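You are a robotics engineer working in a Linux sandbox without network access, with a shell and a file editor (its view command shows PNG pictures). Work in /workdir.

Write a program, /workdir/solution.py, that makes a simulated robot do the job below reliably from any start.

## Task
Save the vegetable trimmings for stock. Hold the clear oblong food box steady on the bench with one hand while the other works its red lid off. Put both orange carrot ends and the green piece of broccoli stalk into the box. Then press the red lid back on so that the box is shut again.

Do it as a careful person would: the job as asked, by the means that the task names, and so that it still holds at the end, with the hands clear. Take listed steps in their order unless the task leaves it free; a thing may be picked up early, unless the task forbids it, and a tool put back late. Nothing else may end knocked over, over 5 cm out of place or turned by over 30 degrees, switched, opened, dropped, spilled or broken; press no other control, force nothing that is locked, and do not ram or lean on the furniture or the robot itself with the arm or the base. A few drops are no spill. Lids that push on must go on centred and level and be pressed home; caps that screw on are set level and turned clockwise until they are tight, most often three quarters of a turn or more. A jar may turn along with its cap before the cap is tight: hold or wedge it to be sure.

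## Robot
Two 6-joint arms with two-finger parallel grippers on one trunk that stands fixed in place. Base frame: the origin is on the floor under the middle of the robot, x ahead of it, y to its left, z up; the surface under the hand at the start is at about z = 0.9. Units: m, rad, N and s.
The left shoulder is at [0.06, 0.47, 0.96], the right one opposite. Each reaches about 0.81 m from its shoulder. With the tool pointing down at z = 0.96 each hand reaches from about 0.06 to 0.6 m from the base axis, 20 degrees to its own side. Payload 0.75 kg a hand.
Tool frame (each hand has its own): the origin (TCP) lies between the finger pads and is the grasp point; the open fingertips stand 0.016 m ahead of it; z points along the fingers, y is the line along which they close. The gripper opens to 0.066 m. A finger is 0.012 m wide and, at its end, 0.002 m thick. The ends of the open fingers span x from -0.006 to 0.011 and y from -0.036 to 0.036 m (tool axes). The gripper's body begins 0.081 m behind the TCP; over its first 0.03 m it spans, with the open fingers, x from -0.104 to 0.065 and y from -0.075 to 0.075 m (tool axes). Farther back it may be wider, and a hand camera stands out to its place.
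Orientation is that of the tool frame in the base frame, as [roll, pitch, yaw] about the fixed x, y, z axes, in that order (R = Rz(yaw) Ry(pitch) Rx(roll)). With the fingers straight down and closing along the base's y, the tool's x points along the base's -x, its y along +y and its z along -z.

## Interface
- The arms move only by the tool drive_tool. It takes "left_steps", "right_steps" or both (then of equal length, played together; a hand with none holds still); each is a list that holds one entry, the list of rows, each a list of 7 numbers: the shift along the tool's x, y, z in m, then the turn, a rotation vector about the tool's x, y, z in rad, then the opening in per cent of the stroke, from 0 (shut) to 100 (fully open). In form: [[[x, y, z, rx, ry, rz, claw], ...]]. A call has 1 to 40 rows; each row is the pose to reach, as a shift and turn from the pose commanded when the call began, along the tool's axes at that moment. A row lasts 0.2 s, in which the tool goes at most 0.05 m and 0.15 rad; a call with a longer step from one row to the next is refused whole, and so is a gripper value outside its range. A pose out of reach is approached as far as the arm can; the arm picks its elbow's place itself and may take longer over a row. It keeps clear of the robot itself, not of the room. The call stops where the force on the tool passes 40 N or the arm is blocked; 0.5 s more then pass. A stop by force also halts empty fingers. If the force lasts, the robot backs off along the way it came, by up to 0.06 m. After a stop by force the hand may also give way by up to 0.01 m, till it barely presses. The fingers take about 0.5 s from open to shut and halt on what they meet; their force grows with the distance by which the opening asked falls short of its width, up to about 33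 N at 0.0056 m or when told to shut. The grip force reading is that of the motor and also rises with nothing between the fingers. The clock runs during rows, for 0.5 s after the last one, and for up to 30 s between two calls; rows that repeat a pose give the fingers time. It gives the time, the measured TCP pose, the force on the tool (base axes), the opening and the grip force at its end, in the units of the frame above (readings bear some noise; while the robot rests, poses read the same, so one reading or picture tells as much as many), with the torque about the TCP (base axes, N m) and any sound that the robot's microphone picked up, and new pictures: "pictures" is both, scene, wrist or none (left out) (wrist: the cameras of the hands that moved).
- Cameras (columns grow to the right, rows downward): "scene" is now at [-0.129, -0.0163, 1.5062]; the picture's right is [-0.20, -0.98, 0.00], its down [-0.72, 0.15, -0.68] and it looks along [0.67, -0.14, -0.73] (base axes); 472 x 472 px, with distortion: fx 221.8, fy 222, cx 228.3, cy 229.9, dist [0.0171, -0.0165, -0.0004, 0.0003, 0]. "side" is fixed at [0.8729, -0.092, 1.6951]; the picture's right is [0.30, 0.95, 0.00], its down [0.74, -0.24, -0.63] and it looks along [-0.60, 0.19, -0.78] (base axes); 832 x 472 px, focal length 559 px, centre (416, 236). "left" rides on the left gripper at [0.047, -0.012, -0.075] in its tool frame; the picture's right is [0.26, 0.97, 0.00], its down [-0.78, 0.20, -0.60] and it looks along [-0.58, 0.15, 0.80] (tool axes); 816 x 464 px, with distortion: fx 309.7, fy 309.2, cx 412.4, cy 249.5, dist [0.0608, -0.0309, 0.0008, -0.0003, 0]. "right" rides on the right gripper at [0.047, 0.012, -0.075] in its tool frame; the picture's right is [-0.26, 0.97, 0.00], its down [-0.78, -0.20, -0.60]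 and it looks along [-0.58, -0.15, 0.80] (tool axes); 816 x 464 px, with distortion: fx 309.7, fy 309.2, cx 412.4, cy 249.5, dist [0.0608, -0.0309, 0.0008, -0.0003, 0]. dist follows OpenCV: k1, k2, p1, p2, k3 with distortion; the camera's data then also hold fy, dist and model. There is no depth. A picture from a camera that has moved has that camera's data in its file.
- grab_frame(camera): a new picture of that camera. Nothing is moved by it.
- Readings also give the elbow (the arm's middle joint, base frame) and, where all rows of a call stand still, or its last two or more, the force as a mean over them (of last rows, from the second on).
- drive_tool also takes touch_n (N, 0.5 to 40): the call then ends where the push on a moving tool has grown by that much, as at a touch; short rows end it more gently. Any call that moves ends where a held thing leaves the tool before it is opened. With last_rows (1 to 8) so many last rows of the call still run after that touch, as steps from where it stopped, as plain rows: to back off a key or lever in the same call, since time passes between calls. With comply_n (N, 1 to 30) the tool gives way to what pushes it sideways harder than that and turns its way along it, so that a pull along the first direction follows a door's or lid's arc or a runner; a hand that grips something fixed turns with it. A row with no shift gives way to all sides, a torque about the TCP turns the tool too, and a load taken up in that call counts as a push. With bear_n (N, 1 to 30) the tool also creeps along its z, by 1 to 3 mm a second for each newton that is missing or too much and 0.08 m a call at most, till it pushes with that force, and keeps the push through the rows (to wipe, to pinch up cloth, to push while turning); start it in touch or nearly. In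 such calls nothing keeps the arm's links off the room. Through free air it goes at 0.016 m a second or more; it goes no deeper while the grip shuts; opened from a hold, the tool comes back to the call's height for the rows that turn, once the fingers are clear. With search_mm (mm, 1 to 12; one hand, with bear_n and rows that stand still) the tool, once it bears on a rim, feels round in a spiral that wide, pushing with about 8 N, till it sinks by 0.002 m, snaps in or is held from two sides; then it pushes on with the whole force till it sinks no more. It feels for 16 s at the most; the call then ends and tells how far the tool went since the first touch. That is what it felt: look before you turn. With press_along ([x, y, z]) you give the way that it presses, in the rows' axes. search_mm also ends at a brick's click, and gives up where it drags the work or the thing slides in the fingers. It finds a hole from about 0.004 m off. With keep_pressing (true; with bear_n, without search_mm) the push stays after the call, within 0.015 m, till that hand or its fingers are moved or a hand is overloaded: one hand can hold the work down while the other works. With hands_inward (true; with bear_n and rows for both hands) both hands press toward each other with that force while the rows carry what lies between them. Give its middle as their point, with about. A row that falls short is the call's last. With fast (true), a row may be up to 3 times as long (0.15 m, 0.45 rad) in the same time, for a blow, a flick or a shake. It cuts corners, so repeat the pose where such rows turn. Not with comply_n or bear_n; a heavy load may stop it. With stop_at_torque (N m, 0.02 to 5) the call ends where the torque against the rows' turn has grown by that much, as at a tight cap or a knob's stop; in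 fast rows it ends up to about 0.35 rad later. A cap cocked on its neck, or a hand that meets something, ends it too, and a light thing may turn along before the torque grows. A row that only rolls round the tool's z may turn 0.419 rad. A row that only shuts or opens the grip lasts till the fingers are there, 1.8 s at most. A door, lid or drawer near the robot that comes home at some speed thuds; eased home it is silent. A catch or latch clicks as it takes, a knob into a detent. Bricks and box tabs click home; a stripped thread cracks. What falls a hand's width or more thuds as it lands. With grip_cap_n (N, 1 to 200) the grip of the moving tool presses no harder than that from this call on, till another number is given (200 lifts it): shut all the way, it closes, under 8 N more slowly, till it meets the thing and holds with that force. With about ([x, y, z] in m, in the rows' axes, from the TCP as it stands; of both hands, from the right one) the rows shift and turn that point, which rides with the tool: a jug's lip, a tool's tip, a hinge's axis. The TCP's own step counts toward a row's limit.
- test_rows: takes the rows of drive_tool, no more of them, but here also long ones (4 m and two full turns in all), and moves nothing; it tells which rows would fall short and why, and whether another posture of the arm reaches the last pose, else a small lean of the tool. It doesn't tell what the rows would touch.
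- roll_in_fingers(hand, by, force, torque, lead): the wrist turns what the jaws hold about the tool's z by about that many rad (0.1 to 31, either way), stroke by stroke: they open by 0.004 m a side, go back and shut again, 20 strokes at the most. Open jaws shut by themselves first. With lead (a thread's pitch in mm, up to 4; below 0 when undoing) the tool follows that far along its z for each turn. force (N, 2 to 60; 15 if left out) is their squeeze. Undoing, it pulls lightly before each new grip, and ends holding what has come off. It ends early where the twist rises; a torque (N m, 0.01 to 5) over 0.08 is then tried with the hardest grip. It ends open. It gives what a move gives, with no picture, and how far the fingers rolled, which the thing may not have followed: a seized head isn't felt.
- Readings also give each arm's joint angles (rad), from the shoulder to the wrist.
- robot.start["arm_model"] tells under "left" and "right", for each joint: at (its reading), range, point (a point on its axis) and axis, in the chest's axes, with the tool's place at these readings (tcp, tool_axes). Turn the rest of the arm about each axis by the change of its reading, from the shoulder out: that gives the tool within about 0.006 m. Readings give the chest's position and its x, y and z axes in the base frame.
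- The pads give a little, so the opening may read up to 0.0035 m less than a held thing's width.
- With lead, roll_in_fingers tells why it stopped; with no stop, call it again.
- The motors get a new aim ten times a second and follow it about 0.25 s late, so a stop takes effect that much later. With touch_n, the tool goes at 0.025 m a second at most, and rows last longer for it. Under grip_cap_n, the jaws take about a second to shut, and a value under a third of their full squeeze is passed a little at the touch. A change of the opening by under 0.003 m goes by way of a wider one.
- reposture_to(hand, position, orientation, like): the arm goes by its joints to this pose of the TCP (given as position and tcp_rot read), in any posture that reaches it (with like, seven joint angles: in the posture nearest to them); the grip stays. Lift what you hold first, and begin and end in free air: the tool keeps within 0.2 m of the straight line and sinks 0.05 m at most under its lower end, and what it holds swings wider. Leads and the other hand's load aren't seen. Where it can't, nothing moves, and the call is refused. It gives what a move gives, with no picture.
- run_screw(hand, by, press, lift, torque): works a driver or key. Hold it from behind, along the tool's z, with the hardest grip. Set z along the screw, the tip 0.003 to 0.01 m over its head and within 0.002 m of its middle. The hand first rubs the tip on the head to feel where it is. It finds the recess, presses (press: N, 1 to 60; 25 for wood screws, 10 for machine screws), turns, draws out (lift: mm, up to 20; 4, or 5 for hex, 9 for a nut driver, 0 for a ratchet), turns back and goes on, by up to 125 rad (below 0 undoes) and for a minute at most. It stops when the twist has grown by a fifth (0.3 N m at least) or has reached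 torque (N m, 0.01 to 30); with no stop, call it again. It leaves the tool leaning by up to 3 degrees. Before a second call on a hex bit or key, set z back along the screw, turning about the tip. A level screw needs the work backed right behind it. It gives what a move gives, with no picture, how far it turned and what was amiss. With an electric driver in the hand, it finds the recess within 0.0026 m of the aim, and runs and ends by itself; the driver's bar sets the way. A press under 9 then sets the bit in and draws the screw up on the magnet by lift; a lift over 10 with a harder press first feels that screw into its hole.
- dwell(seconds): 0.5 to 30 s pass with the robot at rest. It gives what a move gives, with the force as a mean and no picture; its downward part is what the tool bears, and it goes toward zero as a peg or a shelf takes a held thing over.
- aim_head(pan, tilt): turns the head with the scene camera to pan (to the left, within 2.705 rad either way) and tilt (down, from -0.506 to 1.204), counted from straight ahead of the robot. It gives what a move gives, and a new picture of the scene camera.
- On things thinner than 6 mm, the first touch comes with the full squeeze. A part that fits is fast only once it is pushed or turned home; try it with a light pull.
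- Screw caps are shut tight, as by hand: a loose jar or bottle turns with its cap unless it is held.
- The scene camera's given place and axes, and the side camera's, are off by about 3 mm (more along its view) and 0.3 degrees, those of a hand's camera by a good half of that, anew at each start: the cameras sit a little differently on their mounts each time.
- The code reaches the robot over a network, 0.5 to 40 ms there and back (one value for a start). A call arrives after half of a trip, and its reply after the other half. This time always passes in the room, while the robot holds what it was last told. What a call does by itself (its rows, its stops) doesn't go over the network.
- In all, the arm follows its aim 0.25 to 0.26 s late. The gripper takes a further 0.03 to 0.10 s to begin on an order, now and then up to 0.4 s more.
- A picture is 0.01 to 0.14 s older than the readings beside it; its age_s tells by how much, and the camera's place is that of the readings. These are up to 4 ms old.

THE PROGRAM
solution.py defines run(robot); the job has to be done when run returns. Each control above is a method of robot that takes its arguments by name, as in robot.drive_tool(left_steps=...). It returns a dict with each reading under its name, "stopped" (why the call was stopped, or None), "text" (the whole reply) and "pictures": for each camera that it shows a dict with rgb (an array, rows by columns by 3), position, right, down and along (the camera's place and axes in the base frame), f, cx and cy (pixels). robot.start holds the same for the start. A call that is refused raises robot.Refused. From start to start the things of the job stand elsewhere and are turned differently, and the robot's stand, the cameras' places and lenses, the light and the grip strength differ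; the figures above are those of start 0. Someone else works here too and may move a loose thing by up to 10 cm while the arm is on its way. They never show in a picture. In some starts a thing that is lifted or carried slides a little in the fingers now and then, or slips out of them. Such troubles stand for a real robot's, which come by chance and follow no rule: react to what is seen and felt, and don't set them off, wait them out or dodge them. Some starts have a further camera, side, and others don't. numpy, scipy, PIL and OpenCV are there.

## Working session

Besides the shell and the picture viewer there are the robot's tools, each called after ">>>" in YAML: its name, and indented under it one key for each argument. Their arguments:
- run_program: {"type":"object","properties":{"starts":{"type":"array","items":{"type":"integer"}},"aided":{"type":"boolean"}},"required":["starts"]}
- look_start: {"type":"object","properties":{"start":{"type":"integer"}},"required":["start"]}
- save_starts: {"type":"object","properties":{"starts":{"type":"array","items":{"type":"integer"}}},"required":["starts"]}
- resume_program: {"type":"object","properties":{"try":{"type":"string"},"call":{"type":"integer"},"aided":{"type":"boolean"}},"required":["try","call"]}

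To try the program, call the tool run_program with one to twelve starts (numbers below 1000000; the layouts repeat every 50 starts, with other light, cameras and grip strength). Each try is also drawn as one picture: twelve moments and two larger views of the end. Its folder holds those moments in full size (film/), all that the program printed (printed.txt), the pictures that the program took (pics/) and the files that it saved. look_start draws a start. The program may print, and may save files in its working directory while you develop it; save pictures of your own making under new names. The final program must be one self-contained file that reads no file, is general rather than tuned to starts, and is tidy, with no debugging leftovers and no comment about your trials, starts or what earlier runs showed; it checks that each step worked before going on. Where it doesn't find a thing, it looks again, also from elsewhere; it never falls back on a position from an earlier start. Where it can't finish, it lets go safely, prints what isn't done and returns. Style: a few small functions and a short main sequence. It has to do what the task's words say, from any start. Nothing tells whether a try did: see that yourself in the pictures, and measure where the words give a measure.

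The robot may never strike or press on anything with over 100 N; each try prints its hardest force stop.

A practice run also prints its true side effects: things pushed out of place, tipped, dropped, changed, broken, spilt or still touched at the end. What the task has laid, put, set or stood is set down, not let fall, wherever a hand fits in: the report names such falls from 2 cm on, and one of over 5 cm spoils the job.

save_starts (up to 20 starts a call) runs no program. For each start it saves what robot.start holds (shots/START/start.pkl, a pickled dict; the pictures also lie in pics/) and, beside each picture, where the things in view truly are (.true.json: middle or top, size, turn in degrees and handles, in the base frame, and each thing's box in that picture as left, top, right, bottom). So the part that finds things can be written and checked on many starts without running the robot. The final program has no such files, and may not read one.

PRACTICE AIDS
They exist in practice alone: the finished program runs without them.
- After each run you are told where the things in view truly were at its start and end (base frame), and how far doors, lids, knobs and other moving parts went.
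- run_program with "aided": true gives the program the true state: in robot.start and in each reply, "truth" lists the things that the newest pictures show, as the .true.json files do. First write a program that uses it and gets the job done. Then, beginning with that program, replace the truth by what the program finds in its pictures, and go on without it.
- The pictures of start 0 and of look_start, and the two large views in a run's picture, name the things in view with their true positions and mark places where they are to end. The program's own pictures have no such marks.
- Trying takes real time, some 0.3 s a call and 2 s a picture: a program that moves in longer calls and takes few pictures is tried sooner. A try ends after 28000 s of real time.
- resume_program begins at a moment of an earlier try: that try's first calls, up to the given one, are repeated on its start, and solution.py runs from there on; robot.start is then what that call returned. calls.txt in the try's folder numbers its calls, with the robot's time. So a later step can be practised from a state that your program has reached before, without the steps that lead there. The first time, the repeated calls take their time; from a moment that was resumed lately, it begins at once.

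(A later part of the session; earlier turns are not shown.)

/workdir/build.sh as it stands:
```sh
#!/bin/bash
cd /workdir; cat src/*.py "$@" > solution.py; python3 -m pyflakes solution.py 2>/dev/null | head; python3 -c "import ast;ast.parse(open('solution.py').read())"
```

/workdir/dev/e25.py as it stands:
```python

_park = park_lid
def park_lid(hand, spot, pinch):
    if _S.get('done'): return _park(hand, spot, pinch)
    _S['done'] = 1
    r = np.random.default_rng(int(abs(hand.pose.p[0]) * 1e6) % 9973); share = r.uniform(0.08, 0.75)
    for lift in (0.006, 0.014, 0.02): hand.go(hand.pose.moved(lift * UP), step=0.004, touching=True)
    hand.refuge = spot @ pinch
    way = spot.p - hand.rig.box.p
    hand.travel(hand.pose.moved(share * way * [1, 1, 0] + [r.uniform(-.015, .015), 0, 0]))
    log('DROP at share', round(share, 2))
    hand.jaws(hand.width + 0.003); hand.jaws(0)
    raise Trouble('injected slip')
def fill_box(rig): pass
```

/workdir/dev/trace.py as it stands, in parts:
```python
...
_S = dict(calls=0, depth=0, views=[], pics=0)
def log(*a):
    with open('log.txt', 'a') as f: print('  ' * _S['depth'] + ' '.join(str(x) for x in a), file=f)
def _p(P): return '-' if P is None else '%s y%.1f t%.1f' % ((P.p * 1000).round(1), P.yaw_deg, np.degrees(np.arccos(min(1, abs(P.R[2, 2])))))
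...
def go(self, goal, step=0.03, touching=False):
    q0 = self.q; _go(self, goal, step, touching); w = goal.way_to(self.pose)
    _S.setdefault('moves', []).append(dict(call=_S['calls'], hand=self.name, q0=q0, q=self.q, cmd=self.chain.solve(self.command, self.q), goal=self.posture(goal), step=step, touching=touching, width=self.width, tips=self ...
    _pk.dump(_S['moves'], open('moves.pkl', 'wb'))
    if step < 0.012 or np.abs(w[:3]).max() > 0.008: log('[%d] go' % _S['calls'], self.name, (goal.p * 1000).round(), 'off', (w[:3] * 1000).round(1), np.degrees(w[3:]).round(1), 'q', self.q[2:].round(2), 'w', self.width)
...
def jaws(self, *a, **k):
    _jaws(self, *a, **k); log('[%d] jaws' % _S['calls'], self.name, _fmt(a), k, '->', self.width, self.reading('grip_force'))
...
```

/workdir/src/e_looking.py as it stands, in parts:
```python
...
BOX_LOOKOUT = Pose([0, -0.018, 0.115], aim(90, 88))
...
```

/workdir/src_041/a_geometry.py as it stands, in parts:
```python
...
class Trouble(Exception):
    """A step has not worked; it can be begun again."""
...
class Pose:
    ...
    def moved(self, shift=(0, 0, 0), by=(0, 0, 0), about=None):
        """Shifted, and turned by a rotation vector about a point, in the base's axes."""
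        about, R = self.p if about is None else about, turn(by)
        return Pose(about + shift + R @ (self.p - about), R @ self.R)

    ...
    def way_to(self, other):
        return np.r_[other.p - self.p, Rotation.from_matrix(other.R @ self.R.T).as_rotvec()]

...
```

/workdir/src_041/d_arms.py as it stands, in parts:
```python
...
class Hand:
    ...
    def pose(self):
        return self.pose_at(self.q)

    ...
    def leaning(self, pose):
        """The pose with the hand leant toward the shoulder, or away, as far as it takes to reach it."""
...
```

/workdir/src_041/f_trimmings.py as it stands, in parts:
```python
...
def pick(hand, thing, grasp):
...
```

```bash
cd /workdir && cat > dev/e26.py <<'EOF'

_put = put_in_box
def put_in_box(rig, stock, thing, grasp):
    n = len(stock.outside); done = _S.setdefault('done', set())
    if n in done: return _put(rig, stock, thing, grasp)
    done.add(n); hand = rig.right
    pick(hand, thing, grasp)
    r = np.random.default_rng(int(abs(hand.pose.p[0]) * 1e7) % 9973); share = r.uniform(0.0, 1.0)
    way = hand.pose.way_to(rig.box @ BOX_LOOKOUT) * share
    hand.go(hand.leaning(hand.pose.moved(way[:3], way[3:])))
    log('DROP at share', round(share, 2), _p(hand.pose))
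    hand.jaws(hand.width + 0.003); hand.jaws(0)
    raise Trouble('injected slip')
def shut_box(rig): pass
EOF
./build.sh dev/trace.py dev/e26.py
```

```text
(no output)
```

>>> run_program:
  starts: [150,151,158,160,161,169,176,184]
  aided: true

```text
start 150: the program ran to its end; ended at 249 s after 165 calls; force stops 0; side effects: none; picture: runs/043_start150/film.png
truly, at the start (base frame, m): food box middle [0.36, -0.142, 0.93], turned -90.0 degrees; carrot end middle [0.446, -0.118, 0.908], turned -151.0 degrees; broccoli stalk middle [0.321, 0.084, 0.909], turned -32.0 degrees; carrot end middle [0.54, -0.091, 0.908], turned 0.0 degrees; lid middle [0.36, -0.142, 0.959], turned -90.0 degrees; worn scouring pad middle [0.6, 0.5, 0.905]; sponge middle [0.585, 0.298, 0.916]; coffee mug middle [0.58, -0.431, 0.947], turned 110.0 degrees
truly, at the end (base frame, m): food box middle [0.357, -0.152, 0.93], turned -88.0 degrees; carrot end middle [0.379, -0.134, 0.915], turned -8.0 degrees; broccoli stalk middle [0.362, -0.159, 0.926], turned 168.0 degrees; carrot end middle [0.354, -0.185, 0.912], turned -49.0 degrees; lid middle [0.376, -0.38, 0.918], turned -90.0 degrees; coffee mug middle [0.58, -0.431, 0.947], turned 110.0 degrees; worn scouring pad middle [0.6, 0.5, 0.905]; sponge middle [0.585, 0.298, 0.916]
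truly, parts that move: dial turns from 0 (shut) to 355 (open) degrees: 0 at the start, 0 to 0 on the way, 0 at the end; top drawer slides from 0 (shut) to 420 (open) mm: 0 at the start, 0 to 0 on the way, 0 at the end; left cupboard door turns from 0 (shut) to 95 (open) degrees: 0 at the start, 0 to 0 on the way, 0 at the end
fill_box: injected slip
fill_box: injected slip
fill_box: the broccoli stalk is not where it was
The trimmings are in the box and the box is shut.

start 151: the program ran to its end; ended at 252 s after 165 calls; force stops 0; side effects: none; picture: runs/043_start151/film.png
truly, at the start (base frame, m): food box middle [0.31, -0.2, 0.93], turned -90.0 degrees; carrot end middle [0.437, -0.19, 0.908], turned 178.0 degrees; broccoli stalk middle [0.283, -0.029, 0.909], turned 50.0 degrees; carrot end middle [0.371, 0.084, 0.908], turned 56.0 degrees; lid middle [0.31, -0.2, 0.959], turned -90.0 degrees; worn scouring pad middle [0.55, 0.45, 0.905]; coffee mug middle [0.53, -0.49, 0.947], turned 110.0 degrees; sponge middle [0.535, 0.24, 0.916]
truly, at the end (base frame, m): food box middle [0.309, -0.204, 0.93], turned -88.0 degrees; carrot end middle [0.305, -0.169, 0.914], turned 40.0 degrees; broccoli stalk middle [0.307, -0.147, 0.94], turned -128.0 degrees; carrot end middle [0.303, -0.235, 0.912], turned 32.0 degrees; lid middle [0.323, -0.44, 0.918], turned -89.0 degrees; coffee mug middle [0.53, -0.49, 0.947], turned 110.0 degrees; worn scouring pad middle [0.55, 0.45, 0.905]; sponge middle [0.535, 0.24, 0.916]; saucepan lid middle [0.682, -0.51, 1.015], turned 115.0 degrees; saucepan middle [0.647, -0.435, 0.949], turned 115.0 degrees
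truly, parts that move: dial turns from 0 (shut) to 355 (open) degrees: 0 at the start, 0 to 0 on the way, 0 at the end; top drawer slides from 0 (shut) to 420 (open) mm: 0 at the start, 0 to 0 on the way, 0 at the end; left cupboard door turns from 0 (shut) to 95 (open) degrees: 0 at the start, 0 to 0 on the way, 0 at the end; middle drawer slides from 0 (shut) to 420 (open) mm: 0 at the start, 0 to 0 on the way, 0 at the end
fill_box: injected slip
fill_box: injected slip
fill_box: injected slip
The trimmings are in the box and the box is shut.

start 158: the program ran to its end; ended at 330 s after 208 calls; force stops 0; side effects: none; picture: runs/043_start158/film.png
truly, at the start (base frame, m): food box middle [0.36, -0.15, 0.93], turned -90.0 degrees; carrot end middle [0.486, -0.149, 0.908], turned 33.0 degrees; broccoli stalk middle [0.492, -0.034, 0.909], turned 172.0 degrees; carrot end middle [0.459, 0.053, 0.908], turned 52.0 degrees; lid middle [0.36, -0.15, 0.959], turned -90.0 degrees; coffee mug middle [0.58, -0.44, 0.947], turned 110.0 degrees; sponge middle [0.585, 0.29, 0.916]
truly, at the end (base frame, m): food box middle [0.35, -0.161, 0.93], turned -87.0 degrees; carrot end middle [0.345, -0.115, 0.912], turned 27.0 degrees; broccoli stalk middle [0.342, -0.161, 0.913], turned 92.0 degrees; carrot end middle [0.344, -0.208, 0.912], turned -34.0 degrees; lid middle [0.378, -0.387, 0.918], turned -90.0 degrees; coffee mug middle [0.58, -0.44, 0.947], turned 110.0 degrees; worn scouring pad middle [0.6, 0.5, 0.905]; sponge middle [0.585, 0.29, 0.916]
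truly, parts that move: dial turns from 0 (shut) to 355 (open) degrees: 0 at the start, 0 to 0 on the way, 0 at the end; top drawer slides from 0 (shut) to 420 (open) mm: 0 at the start, 0 to 0 on the way, 0 at the end; left cupboard door turns from 0 (shut) to 95 (open) degrees: 0 at the start, 0 to 0 on the way, 0 at the end
open_box: a move was stopped in row 4 (left hand): the held thing left the tool; the commanded pose is now the measured one
fill_box: injected slip
fill_box: injected slip
fill_box: injected slip
The trimmings are in the box and the box is shut.

start 160: the program ran to its end; ended at 262 s after 166 calls; force stops 0; side effects: none; picture: runs/043_start160/film.png
truly, at the start (base frame, m): food box middle [0.324, -0.15, 0.93], turned -90.0 degrees; carrot end middle [0.457, -0.029, 0.908], turned 36.0 degrees; broccoli stalk middle [0.354, -0.021, 0.909], turned 176.0 degrees; carrot end middle [0.359, 0.069, 0.908], turned 176.0 degrees; lid middle [0.324, -0.15, 0.959], turned -90.0 degrees; sponge middle [0.549, 0.29, 0.916]; coffee mug middle [0.544, -0.44, 0.947], turned 110.0 degrees; dirty plate middle [0.639, 0.07, 0.912], turned -90.0 degrees
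truly, at the end (base frame, m): food box middle [0.322, -0.154, 0.93], turned -89.0 degrees; carrot end middle [0.324, -0.1, 0.912], turned -154.0 degrees; broccoli stalk middle [0.303, -0.15, 0.913], turned 99.0 degrees; carrot end middle [0.313, -0.188, 0.912], turned 72.0 degrees; lid middle [0.324, -0.39, 0.918], turned -90.0 degrees; coffee mug middle [0.544, -0.44, 0.947], turned 110.0 degrees; worn scouring pad middle [0.55, 0.45, 0.905]; sponge middle [0.549, 0.29, 0.916]; saucepan lid middle [0.696, -0.46, 1.015], turned 115.0 degrees
truly, parts that move: dial turns from 0 (shut) to 355 (open) degrees: 0 at the start, 0 to 0 on the way, 0 at the end; top drawer slides from 0 (shut) to 420 (open) mm: 0 at the start, 0 to 0 on the way, 0 at the end; left cupboard door turns from 0 (shut) to 95 (open) degrees: 0 at the start, 0 to 0 on the way, 0 at the end
fill_box: injected slip
fill_box: injected slip
fill_box: injected slip
The trimmings are in the box and the box is shut.

start 161: the program ran to its end; ended at 266 s after 165 calls; force stops 0; side effects: none; picture: runs/043_start161/film.png
truly, at the start (base frame, m): food box middle [0.36, -0.215, 0.93], turned -90.0 degrees; carrot end middle [0.463, -0.25, 0.908], turned -173.0 degrees; broccoli stalk middle [0.458, -0.077, 0.909], turned -46.0 degrees; carrot end middle [0.428, 0.044, 0.908], turned 41.0 degrees; lid middle [0.36, -0.215, 0.959], turned -90.0 degrees; coffee mug middle [0.58, -0.505, 0.947], turned 110.0 degrees; worn scouring pad middle [0.6, 0.45, 0.905]; sponge middle [0.585, 0.225, 0.916]
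truly, at the end (base frame, m): food box middle [0.363, -0.22, 0.93], turned -91.0 degrees; carrot end middle [0.361, -0.183, 0.912], turned 176.0 degrees; broccoli stalk middle [0.362, -0.234, 0.922], turned 85.0 degrees; carrot end middle [0.355, -0.258, 0.912], turned -31.0 degrees; lid middle [0.378, -0.457, 0.918], turned -91.0 degrees; coffee mug middle [0.58, -0.505, 0.947], turned 110.0 degrees; worn scouring pad middle [0.6, 0.45, 0.905]
truly, parts that move: dial turns from 0 (shut) to 355 (open) degrees: 0 at the start, 0 to 0 on the way, 0 at the end; top drawer slides from 0 (shut) to 420 (open) mm: 0 at the start, 0 to 0 on the way, 0 at the end; left cupboard door turns from 0 (shut) to 95 (open) degrees: 0 at the start, 0 to 0 on the way, 0 at the end; middle drawer slides from 0 (shut) to 420 (open) mm: 0 at the start, 0 to 0 on the way, 0 at the end
fill_box: injected slip
fill_box: injected slip
fill_box: injected slip
The trimmings are in the box and the box is shut.

start 169: the program ran to its end; ended at 197 s after 124 calls; force stops 0; side effects: none; picture: runs/043_start169/film.png
truly, at the start (base frame, m): food box middle [0.31, -0.196, 0.93], turned -90.0 degrees; carrot end middle [0.477, -0.189, 0.908], turned 64.0 degrees; broccoli stalk middle [0.288, 0.075, 0.909], turned 69.0 degrees; carrot end middle [0.42, 0.027, 0.908], turned -162.0 degrees; lid middle [0.31, -0.196, 0.959], turned -90.0 degrees; worn scouring pad middle [0.55, 0.45, 0.905]; sponge middle [0.535, 0.244, 0.916]; coffee mug middle [0.53, -0.486, 0.947], turned 110.0 degrees
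truly, at the end (base frame, m): food box middle [0.314, -0.2, 0.93], turned -91.0 degrees; carrot end middle [0.305, -0.206, 0.912], turned 35.0 degrees; broccoli stalk middle [0.299, -0.15, 0.93], turned -126.0 degrees; carrot end middle [0.321, -0.18, 0.912], turned 171.0 degrees; lid middle [0.327, -0.435, 0.918], turned -91.0 degrees; coffee mug middle [0.53, -0.486, 0.947], turned 110.0 degrees; worn scouring pad middle [0.55, 0.45, 0.905]; sponge middle [0.535, 0.244, 0.916]; saucepan lid middle [0.682, -0.506, 1.015], turned 115.0 degrees; saucepan middle [0.647, -0.431, 0.949], turned 115.0 degrees
truly, parts that move: dial turns from 0 (shut) to 355 (open) degrees: 0 at the start, 0 to 0 on the way, 0 at the end; top drawer slides from 0 (shut) to 420 (open) mm: 0 at the start, 0 to 0 on the way, 0 at the end; left cupboard door turns from 0 (shut) to 95 (open) degrees: 0 at the start, 0 to 0 on the way, 0 at the end; middle drawer slides from 0 (shut) to 420 (open) mm: 0 at the start, 0 to 0 on the way, 0 at the end
fill_box: injected slip
fill_box: injected slip
fill_box: injected slip
The trimmings are in the box and the box is shut.

start 176: the program ran to its end; ended at 306 s after 190 calls; force stops 0; side effects: none; picture: runs/043_start176/film.png
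truly, at the start (base frame, m): food box middle [0.31, -0.169, 0.93], turned -90.0 degrees; carrot end middle [0.522, -0.14, 0.908], turned 30.0 degrees; broccoli stalk middle [0.458, -0.103, 0.909], turned 91.0 degrees; carrot end middle [0.456, 0.016, 0.908], turned 109.0 degrees; lid middle [0.31, -0.169, 0.959], turned -90.0 degrees; worn scouring pad middle [0.55, 0.45, 0.905]; coffee mug middle [0.53, -0.458, 0.947], turned 110.0 degrees; sponge middle [0.535, 0.271, 0.916]
truly, at the end (base frame, m): food box middle [0.307, -0.174, 0.93], turned -89.0 degrees; carrot end middle [0.304, -0.137, 0.912], turned 16.0 degrees; broccoli stalk middle [0.349, -0.147, 0.97], turned 36.0 degrees; carrot end middle [0.306, -0.21, 0.912], turned 145.0 degrees; lid middle [0.328, -0.409, 0.918], turned -90.0 degrees; coffee mug middle [0.53, -0.458, 0.947], turned 110.0 degrees; worn scouring pad middle [0.55, 0.45, 0.905]; sponge middle [0.535, 0.271, 0.916]; saucepan lid middle [0.682, -0.479, 1.015], turned 115.0 degrees; saucepan middle [0.647, -0.404, 0.949], turned 115.0 degrees
truly, parts that move: dial turns from 0 (shut) to 355 (open) degrees: 0 at the start, 0 to 0 on the way, 0 at the end; top drawer slides from 0 (shut) to 420 (open) mm: 0 at the start, 0 to 0 on the way, 0 at the end; left cupboard door turns from 0 (shut) to 95 (open) degrees: 0 at the start, 0 to 0 on the way, 0 at the end; middle drawer slides from 0 (shut) to 420 (open) mm: 0 at the start, 0 to 0 on the way, 0 at the end
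fill_box: injected slip
fill_box: injected slip
fill_box: injected slip
fill_box: the broccoli stalk is not where it was
fill_box: the broccoli stalk is not where it was
fill_box: the broccoli stalk is not where it was
Not done: put the trimmings in, press the lid on

start 184: the program ran to its end; ended at 373 s after 236 calls; force stops 0; side effects: none; picture: runs/043_start184/film.png
truly, at the start (base frame, m): food box middle [0.36, -0.195, 0.93], turned -90.0 degrees; carrot end middle [0.467, -0.157, 0.908], turned -99.0 degrees; broccoli stalk middle [0.401, 0.064, 0.909], turned -51.0 degrees; carrot end middle [0.458, -0.03, 0.908], turned 45.0 degrees; lid middle [0.36, -0.195, 0.959], turned -90.0 degrees; worn scouring pad middle [0.6, 0.45, 0.905]; coffee mug middle [0.58, -0.485, 0.947], turned 110.0 degrees; sponge middle [0.585, 0.245, 0.916]
truly, at the end (base frame, m): food box middle [0.389, -0.232, 0.93], turned -102.0 degrees; carrot end middle [0.415, -0.195, 0.912], turned -123.0 degrees; broccoli stalk middle [0.401, -0.221, 0.918], turned 177.0 degrees; carrot end middle [0.377, -0.265, 0.912], turned -77.0 degrees; lid middle [0.377, -0.447, 0.918], turned -93.0 degrees; coffee mug middle [0.58, -0.485, 0.947], turned 110.0 degrees; worn scouring pad middle [0.6, 0.45, 0.905]; sponge middle [0.585, 0.245, 0.916]
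truly, parts that move: dial turns from 0 (shut) to 355 (open) degrees: 0 at the start, 0 to 0 on the way, 0 at the end; top drawer slides from 0 (shut) to 420 (open) mm: 0 at the start, 0 to 0 on the way, 0 at the end; left cupboard door turns from 0 (shut) to 95 (open) degrees: 0 at the start, 0 to 0 on the way, 0 at the end; middle drawer slides from 0 (shut) to 420 (open) mm: 0 at the start, 0 to 0 on the way, 0 at the end
open_box: a move was stopped in row 1 (left hand): the held thing left the tool; the commanded pose is now the measured one
let_go: a move was stopped in row 3 (left hand): the held thing left the tool; the commanded pose is now the measured one
open_box: a move was stopped in row 4 (left hand): the held thing left the tool; the commanded pose is now the measured one
open_box: the lid is not where it should be
fill_box: injected slip
fill_box: injected slip
fill_box: injected slip
The trimmings are in the box and the box is shut.
```

```bash
cd /workdir; ls; cat build.sh; wc -l src/*.py
```

```text
L.sh
build.sh
dev
hook.sh
lg.sh
lg2.sh
mk.sh
mont.py
pics
runs
shots
show.py
solution.py
src
src_041
start0
t1.py
t10.py
t11.py
t12.py
t13.py
t14.py
t15.py
t16.py
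t17.py
t18.py
t19.py
t2.py
t20.py
t21.py
t22.py
t23.py
t24.py
t25.py
t26.py
t27.py
t28.py
t29.py
t3.py
t30.py
t31.py
t32.py
t33.py
t34.py
t35.py
t36.py
t4.py
t5.py
t6.py
t7.py
t8.py
t9.py
tab.py
v
#!/bin/bash
cd /workdir; cat src/*.py "$@" > solution.py; python3 -m pyflakes solution.py 2>/dev/null | head; python3 -c "import ast;ast.parse(open('solution.py').read())"
  115 src/a_geometry.py
  107 src/b_shapes.py
  251 src/c_pictures.py
  247 src/d_arms.py
  117 src/e_looking.py
  134 src/f_trimmings.py
  169 src/g_lid.py
   41 src/h_main.py
 1181 total
```

```bash
cd /workdir; cat src/g_lid.py src/h_main.py
```

```text
# ------------------------------------------------------------------------------------ the lid

FRONT, BACK = 1, -1
HOOK = np.array([-0.083, -0.047, -0.017])     # the corner of the lid's skirt that goes over the rim first
HOOK_PATH = (   # its place over the rim's corner in mm; how far the lid's right end and back edge are raised
    (-7, -7, 27, 7, 0), (-7, -7, 14, 7, 0), (-7, -7, 2, 7, 0),     # the left tab comes down beside the box,
    (6, -7, 2, 7, 0), (8, -7, 2, 0, 0),                            # meets it and lets the right tab down;
    (7, -7, -6, 0, 18), (7, 10, -6, 0, 18), (7, 11, -6, 0, 4))     # then the front skirt does the same
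# A loose lid stands on its tabs and tips under the inner finger, so the outer one is held lower.
LOOSE_PINCH = Pose([-0.039, -0.0445, -0.006], turn_deg(x=15) @ aim(180, 65, 180))


def hold_on(side):
    """In the lid's frame: the fingers grip one long wall and the far corner, low and clear of the lid's tab."""
    return Pose([-0.0565, -0.0056 * side, 0.0068 - LID_SHUT], aim(23 * side, 35))


def pinch_on(side):
    """In the lid's frame: the fingers pinch its rim right over the wall that the other hand holds."""
    return Pose([-0.038, -0.0435 * side, -0.002], aim(180, 65, 180)).backed(-0.003)


def way_of_hold(lid, side):
    return np.vstack([(lid @ hold_on(side)).backed(distance) @ hand_points(STROKE) for distance in (0, 0.01, 0.02, 0.03)])


def in_the_way(stock, lid, side):
    return [thing for thing in stock.outside if gap([thing], way_of_hold(lid, side)) < 0.009]


def clear_the_way(rig):
    """Chooses the side from which the left hand holds the box, and lays aside the trimmings that lie there."""
    for _ in range(5):
        stock = take_stock(rig)
        rig.lid = lid = rig.box.moved(LID_SHUT * UP)
        ease = {side: rig.left.ease(lid @ hold_on(side), (lid @ hold_on(side)).backed(0.05)) for side in (FRONT, BACK)}
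        side = max(ease, key=lambda side: 30 * min(ease[side], 0.06) - len(in_the_way(stock, lid, side)) - 9 * (ease[side] < 0))
        check(ease[side] > -0.06, "the left hand cannot reach the box")
        if not in_the_way(stock, lid, side):
            return stock, side
        move_aside(rig, stock, in_the_way(stock, lid, side), way_of_hold(lid, side))
    raise Trouble("the way to the box is not free")


def approach(hand, place, distances, tilt_spread=0.01):
    """Comes to a place in the lid's frame along the fingers, and looks at the lid at each of these distances."""
    lid = hand.rig.lid
    hand.travel((lid @ place).backed(distances[0]))
    for distance in (*distances[1:], 0):
        last, lid = lid, see_lid(hand, lid, tilt_spread)
        check(lid.distance(last) < 0.015, "the lid has been moved")
        hand.go(hand.leaning((lid @ place).backed(distance)), step=0.008 if distance else 0.004, touching=not distance)


def hold_box(hand, side):
    approach(hand, hold_on(side), (0.12, 0.05, 0.03, 0.015))
    for force in (3, 14):
        hand.jaws(0.0515, force, rows=8)
        check(0.056 < hand.width < 0.0652, "the left hand has no hold on the box")


def pinch_lid(hand, pinch, tilt_spread=0.01):
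    hand.rise()
    hand.opening = 0.03
    approach(hand, pinch, (0.08, 0.04, 0.018), tilt_spread)
    hand.jaws(0, force=5, rows=8)
    hand.jaws(0)
    check(0.007 < hand.width < 0.015, "the fingers have missed the lid's rim")
    hand.refuge = hand.pose


def grip_on_lid(hand, expected):
    """The hand's pose in the frame of the lid that it holds, as its camera sees it."""
    check(hand.width > 0.006, "the lid has slipped out")
    return see_lid(hand, hand.pose @ expected.inverse(), 0.08).inverse() @ hand.pose


def parking_place(rig, stock, pinch):
    return first((spot for spot in free_spots(stock, LID.points, rig.box @ Pose([0.21, 0, LID_LYING]))
                  if spot.distance(rig.box) > 0.19 and rig.right.ease(spot @ pinch, spot @ LOOSE_PINCH) > 0.1),
                 "there is no free place for the lid")


def park_lid(hand, spot, pinch):
    """Lifts the pinched lid off the box and lays it on the bench."""
    for lift in (0.006, 0.014, 0.02):
        check(not hand.rig.shut, "the lid has not come off")
        hand.go(hand.pose.moved(lift * UP), step=0.004, touching=True)
    grip = grip_on_lid(hand, pinch)
    hand.refuge = spot @ grip
    hand.travel(hand.refuge.moved(0.02 * UP))
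    hand.go((spot @ grip_on_lid(hand, grip)).moved(-0.001 * UP), step=0.004, touching=True)
    hand.rig.lid = spot
    hand.release()


def open_box(rig):
    if not rig.shut:
        return take_loose_lid_off(rig)
    stock, side = clear_the_way(rig)
    spot = parking_place(rig, stock, pinch_on(side))
    rig.right.rest()
    hold_box(rig.left, side)
    pinch_lid(rig.right, pinch_on(side))
    for _ in range(10):
        if rig.shut and rig.left.width > 0.056:
            rig.right.shove(0.003)
    park_lid(rig.right, spot, pinch_on(side))
    rig.left.release()


def take_loose_lid_off(rig):
    if find_lid(rig).p[2] > BENCH + LID_LYING + 0.012:
        spot = parking_place(rig, Stock([], [], bench_room(rig.overview(), rig.box)), LOOSE_PINCH)
        pinch_lid(rig.right, LOOSE_PINCH, 0.05)
        park_lid(rig.right, spot, LOOSE_PINCH)


def hooked(box, x, y, z, end_deg, edge_deg):
    R = turn_deg(x=edge_deg, y=-end_deg)
    return box @ Pose(HOOK + (LID_SHUT + 0.01) * UP + np.array([x, y, z]) / 1000 - R @ HOOK, R)


def is_home(lid):
    rise = (lid @ oblong(*LID.half_sides, LID.radius)[0])[:, 2] - BENCH - LID_SHUT
    return rise.max() < 0.007 and rise.mean() > -0.003


def lay_lid_on(rig):
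    """The skirt fits too closely to drop on. It is hooked over the rim at one end and one side, then levelled."""
    hand = rig.right
    contents = trimmings_in(rig.overview(), rig.box)
    see_box(rig)
    pinch_lid(hand, LOOSE_PINCH, 0.03)
    hand.rise()
    grip = grip_on_lid(hand, pinch_on(FRONT))
    hand.travel(hooked(rig.box, *HOOK_PATH[0]) @ grip)
    seen = trimmings_in(rig.view("scene"), rig.box)      # the lid hides the box from the hand's camera
    check(not (contents and seen) or any(nearest(contents, thing.pose, 0.012) for thing in seen), "the box has been moved")
    grip = grip_on_lid(hand, grip)
    for index, stage in enumerate(HOOK_PATH[1:]):
        hand.go(hooked(rig.box, *stage) @ grip, step=0.003, touching=index > 0)
    rig.lid = hand.pose @ grip.inverse()
    hand.release()


def press_lid(rig):
    hand, middle = rig.right, Pose(-0.0035 * UP, aim(90, 90))
    hand.rise()
    hand.opening = 0
    hand.travel((rig.lid @ middle).backed(0.07))
    check(is_home(see_lid(hand, rig.lid, 0.05)), "the lid has not gone over the rim")
    approach(hand, middle, (0.06, 0.025))
    for count in range(9):
        if count < 3 or not rig.shut:
            hand.shove(-0.003)
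    hand.go(hand.leaning(hand.pose.moved(0.03 * UP)), step=0.005, touching=True)
    hand.opening = STROKE
    hand.travel(rig.lid @ LID_LOOKOUTS["right"][1])
    check(is_home(see_lid(hand, rig.lid, 0.03)) and rig.shut, "the lid has not snapped home")


def shut_box(rig):
    if not rig.shut:
        take_loose_lid_off(rig)
        lay_lid_on(rig)
    press_lid(rig)


# ------------------------------------------------------------------------------------ the job

def find_box(rig):
    calibrate(rig)
    rig.box = on_bench(*rig.lid.p[:2], rig.lid.yaw_deg)


def let_go(rig):
    """Sets down what a hand carries and takes both hands away."""
    for hand in (rig.right, rig.left):
        if hand.refuge and hand.width > 0.006:
            if hand.refuge.distance(hand.pose) > 0.03:
                hand.travel(hand.refuge.moved(0.02 * UP))
            hand.go(hand.refuge, step=0.005, touching=True)
        hand.release()
        hand.rest()


def persist(rig, step, tries):
    """Runs a step till it works, letting go after each trouble."""
    for _ in range(tries):
        try:
            step(rig)
            return True
        except (Trouble, rig.robot.Refused) as trouble:
            print(f"{step.__name__}: {trouble}")
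            if step is not let_go:
                persist(rig, let_go, 3)
    return False


def run(robot):
    rig = Rig(robot)
    steps = [(find_box, "find the box"), (open_box, "take the lid off"),
             (fill_box, "put the trimmings in"), (shut_box, "press the lid on")]
    for index, (step, _) in enumerate(steps):
        if not persist(rig, step, 6):
            print("Not done:", ", ".join(words for _, words in steps[index:]))
            return
    persist(rig, let_go, 3)
    print("The trimmings are in the box and the box is shut.")
```

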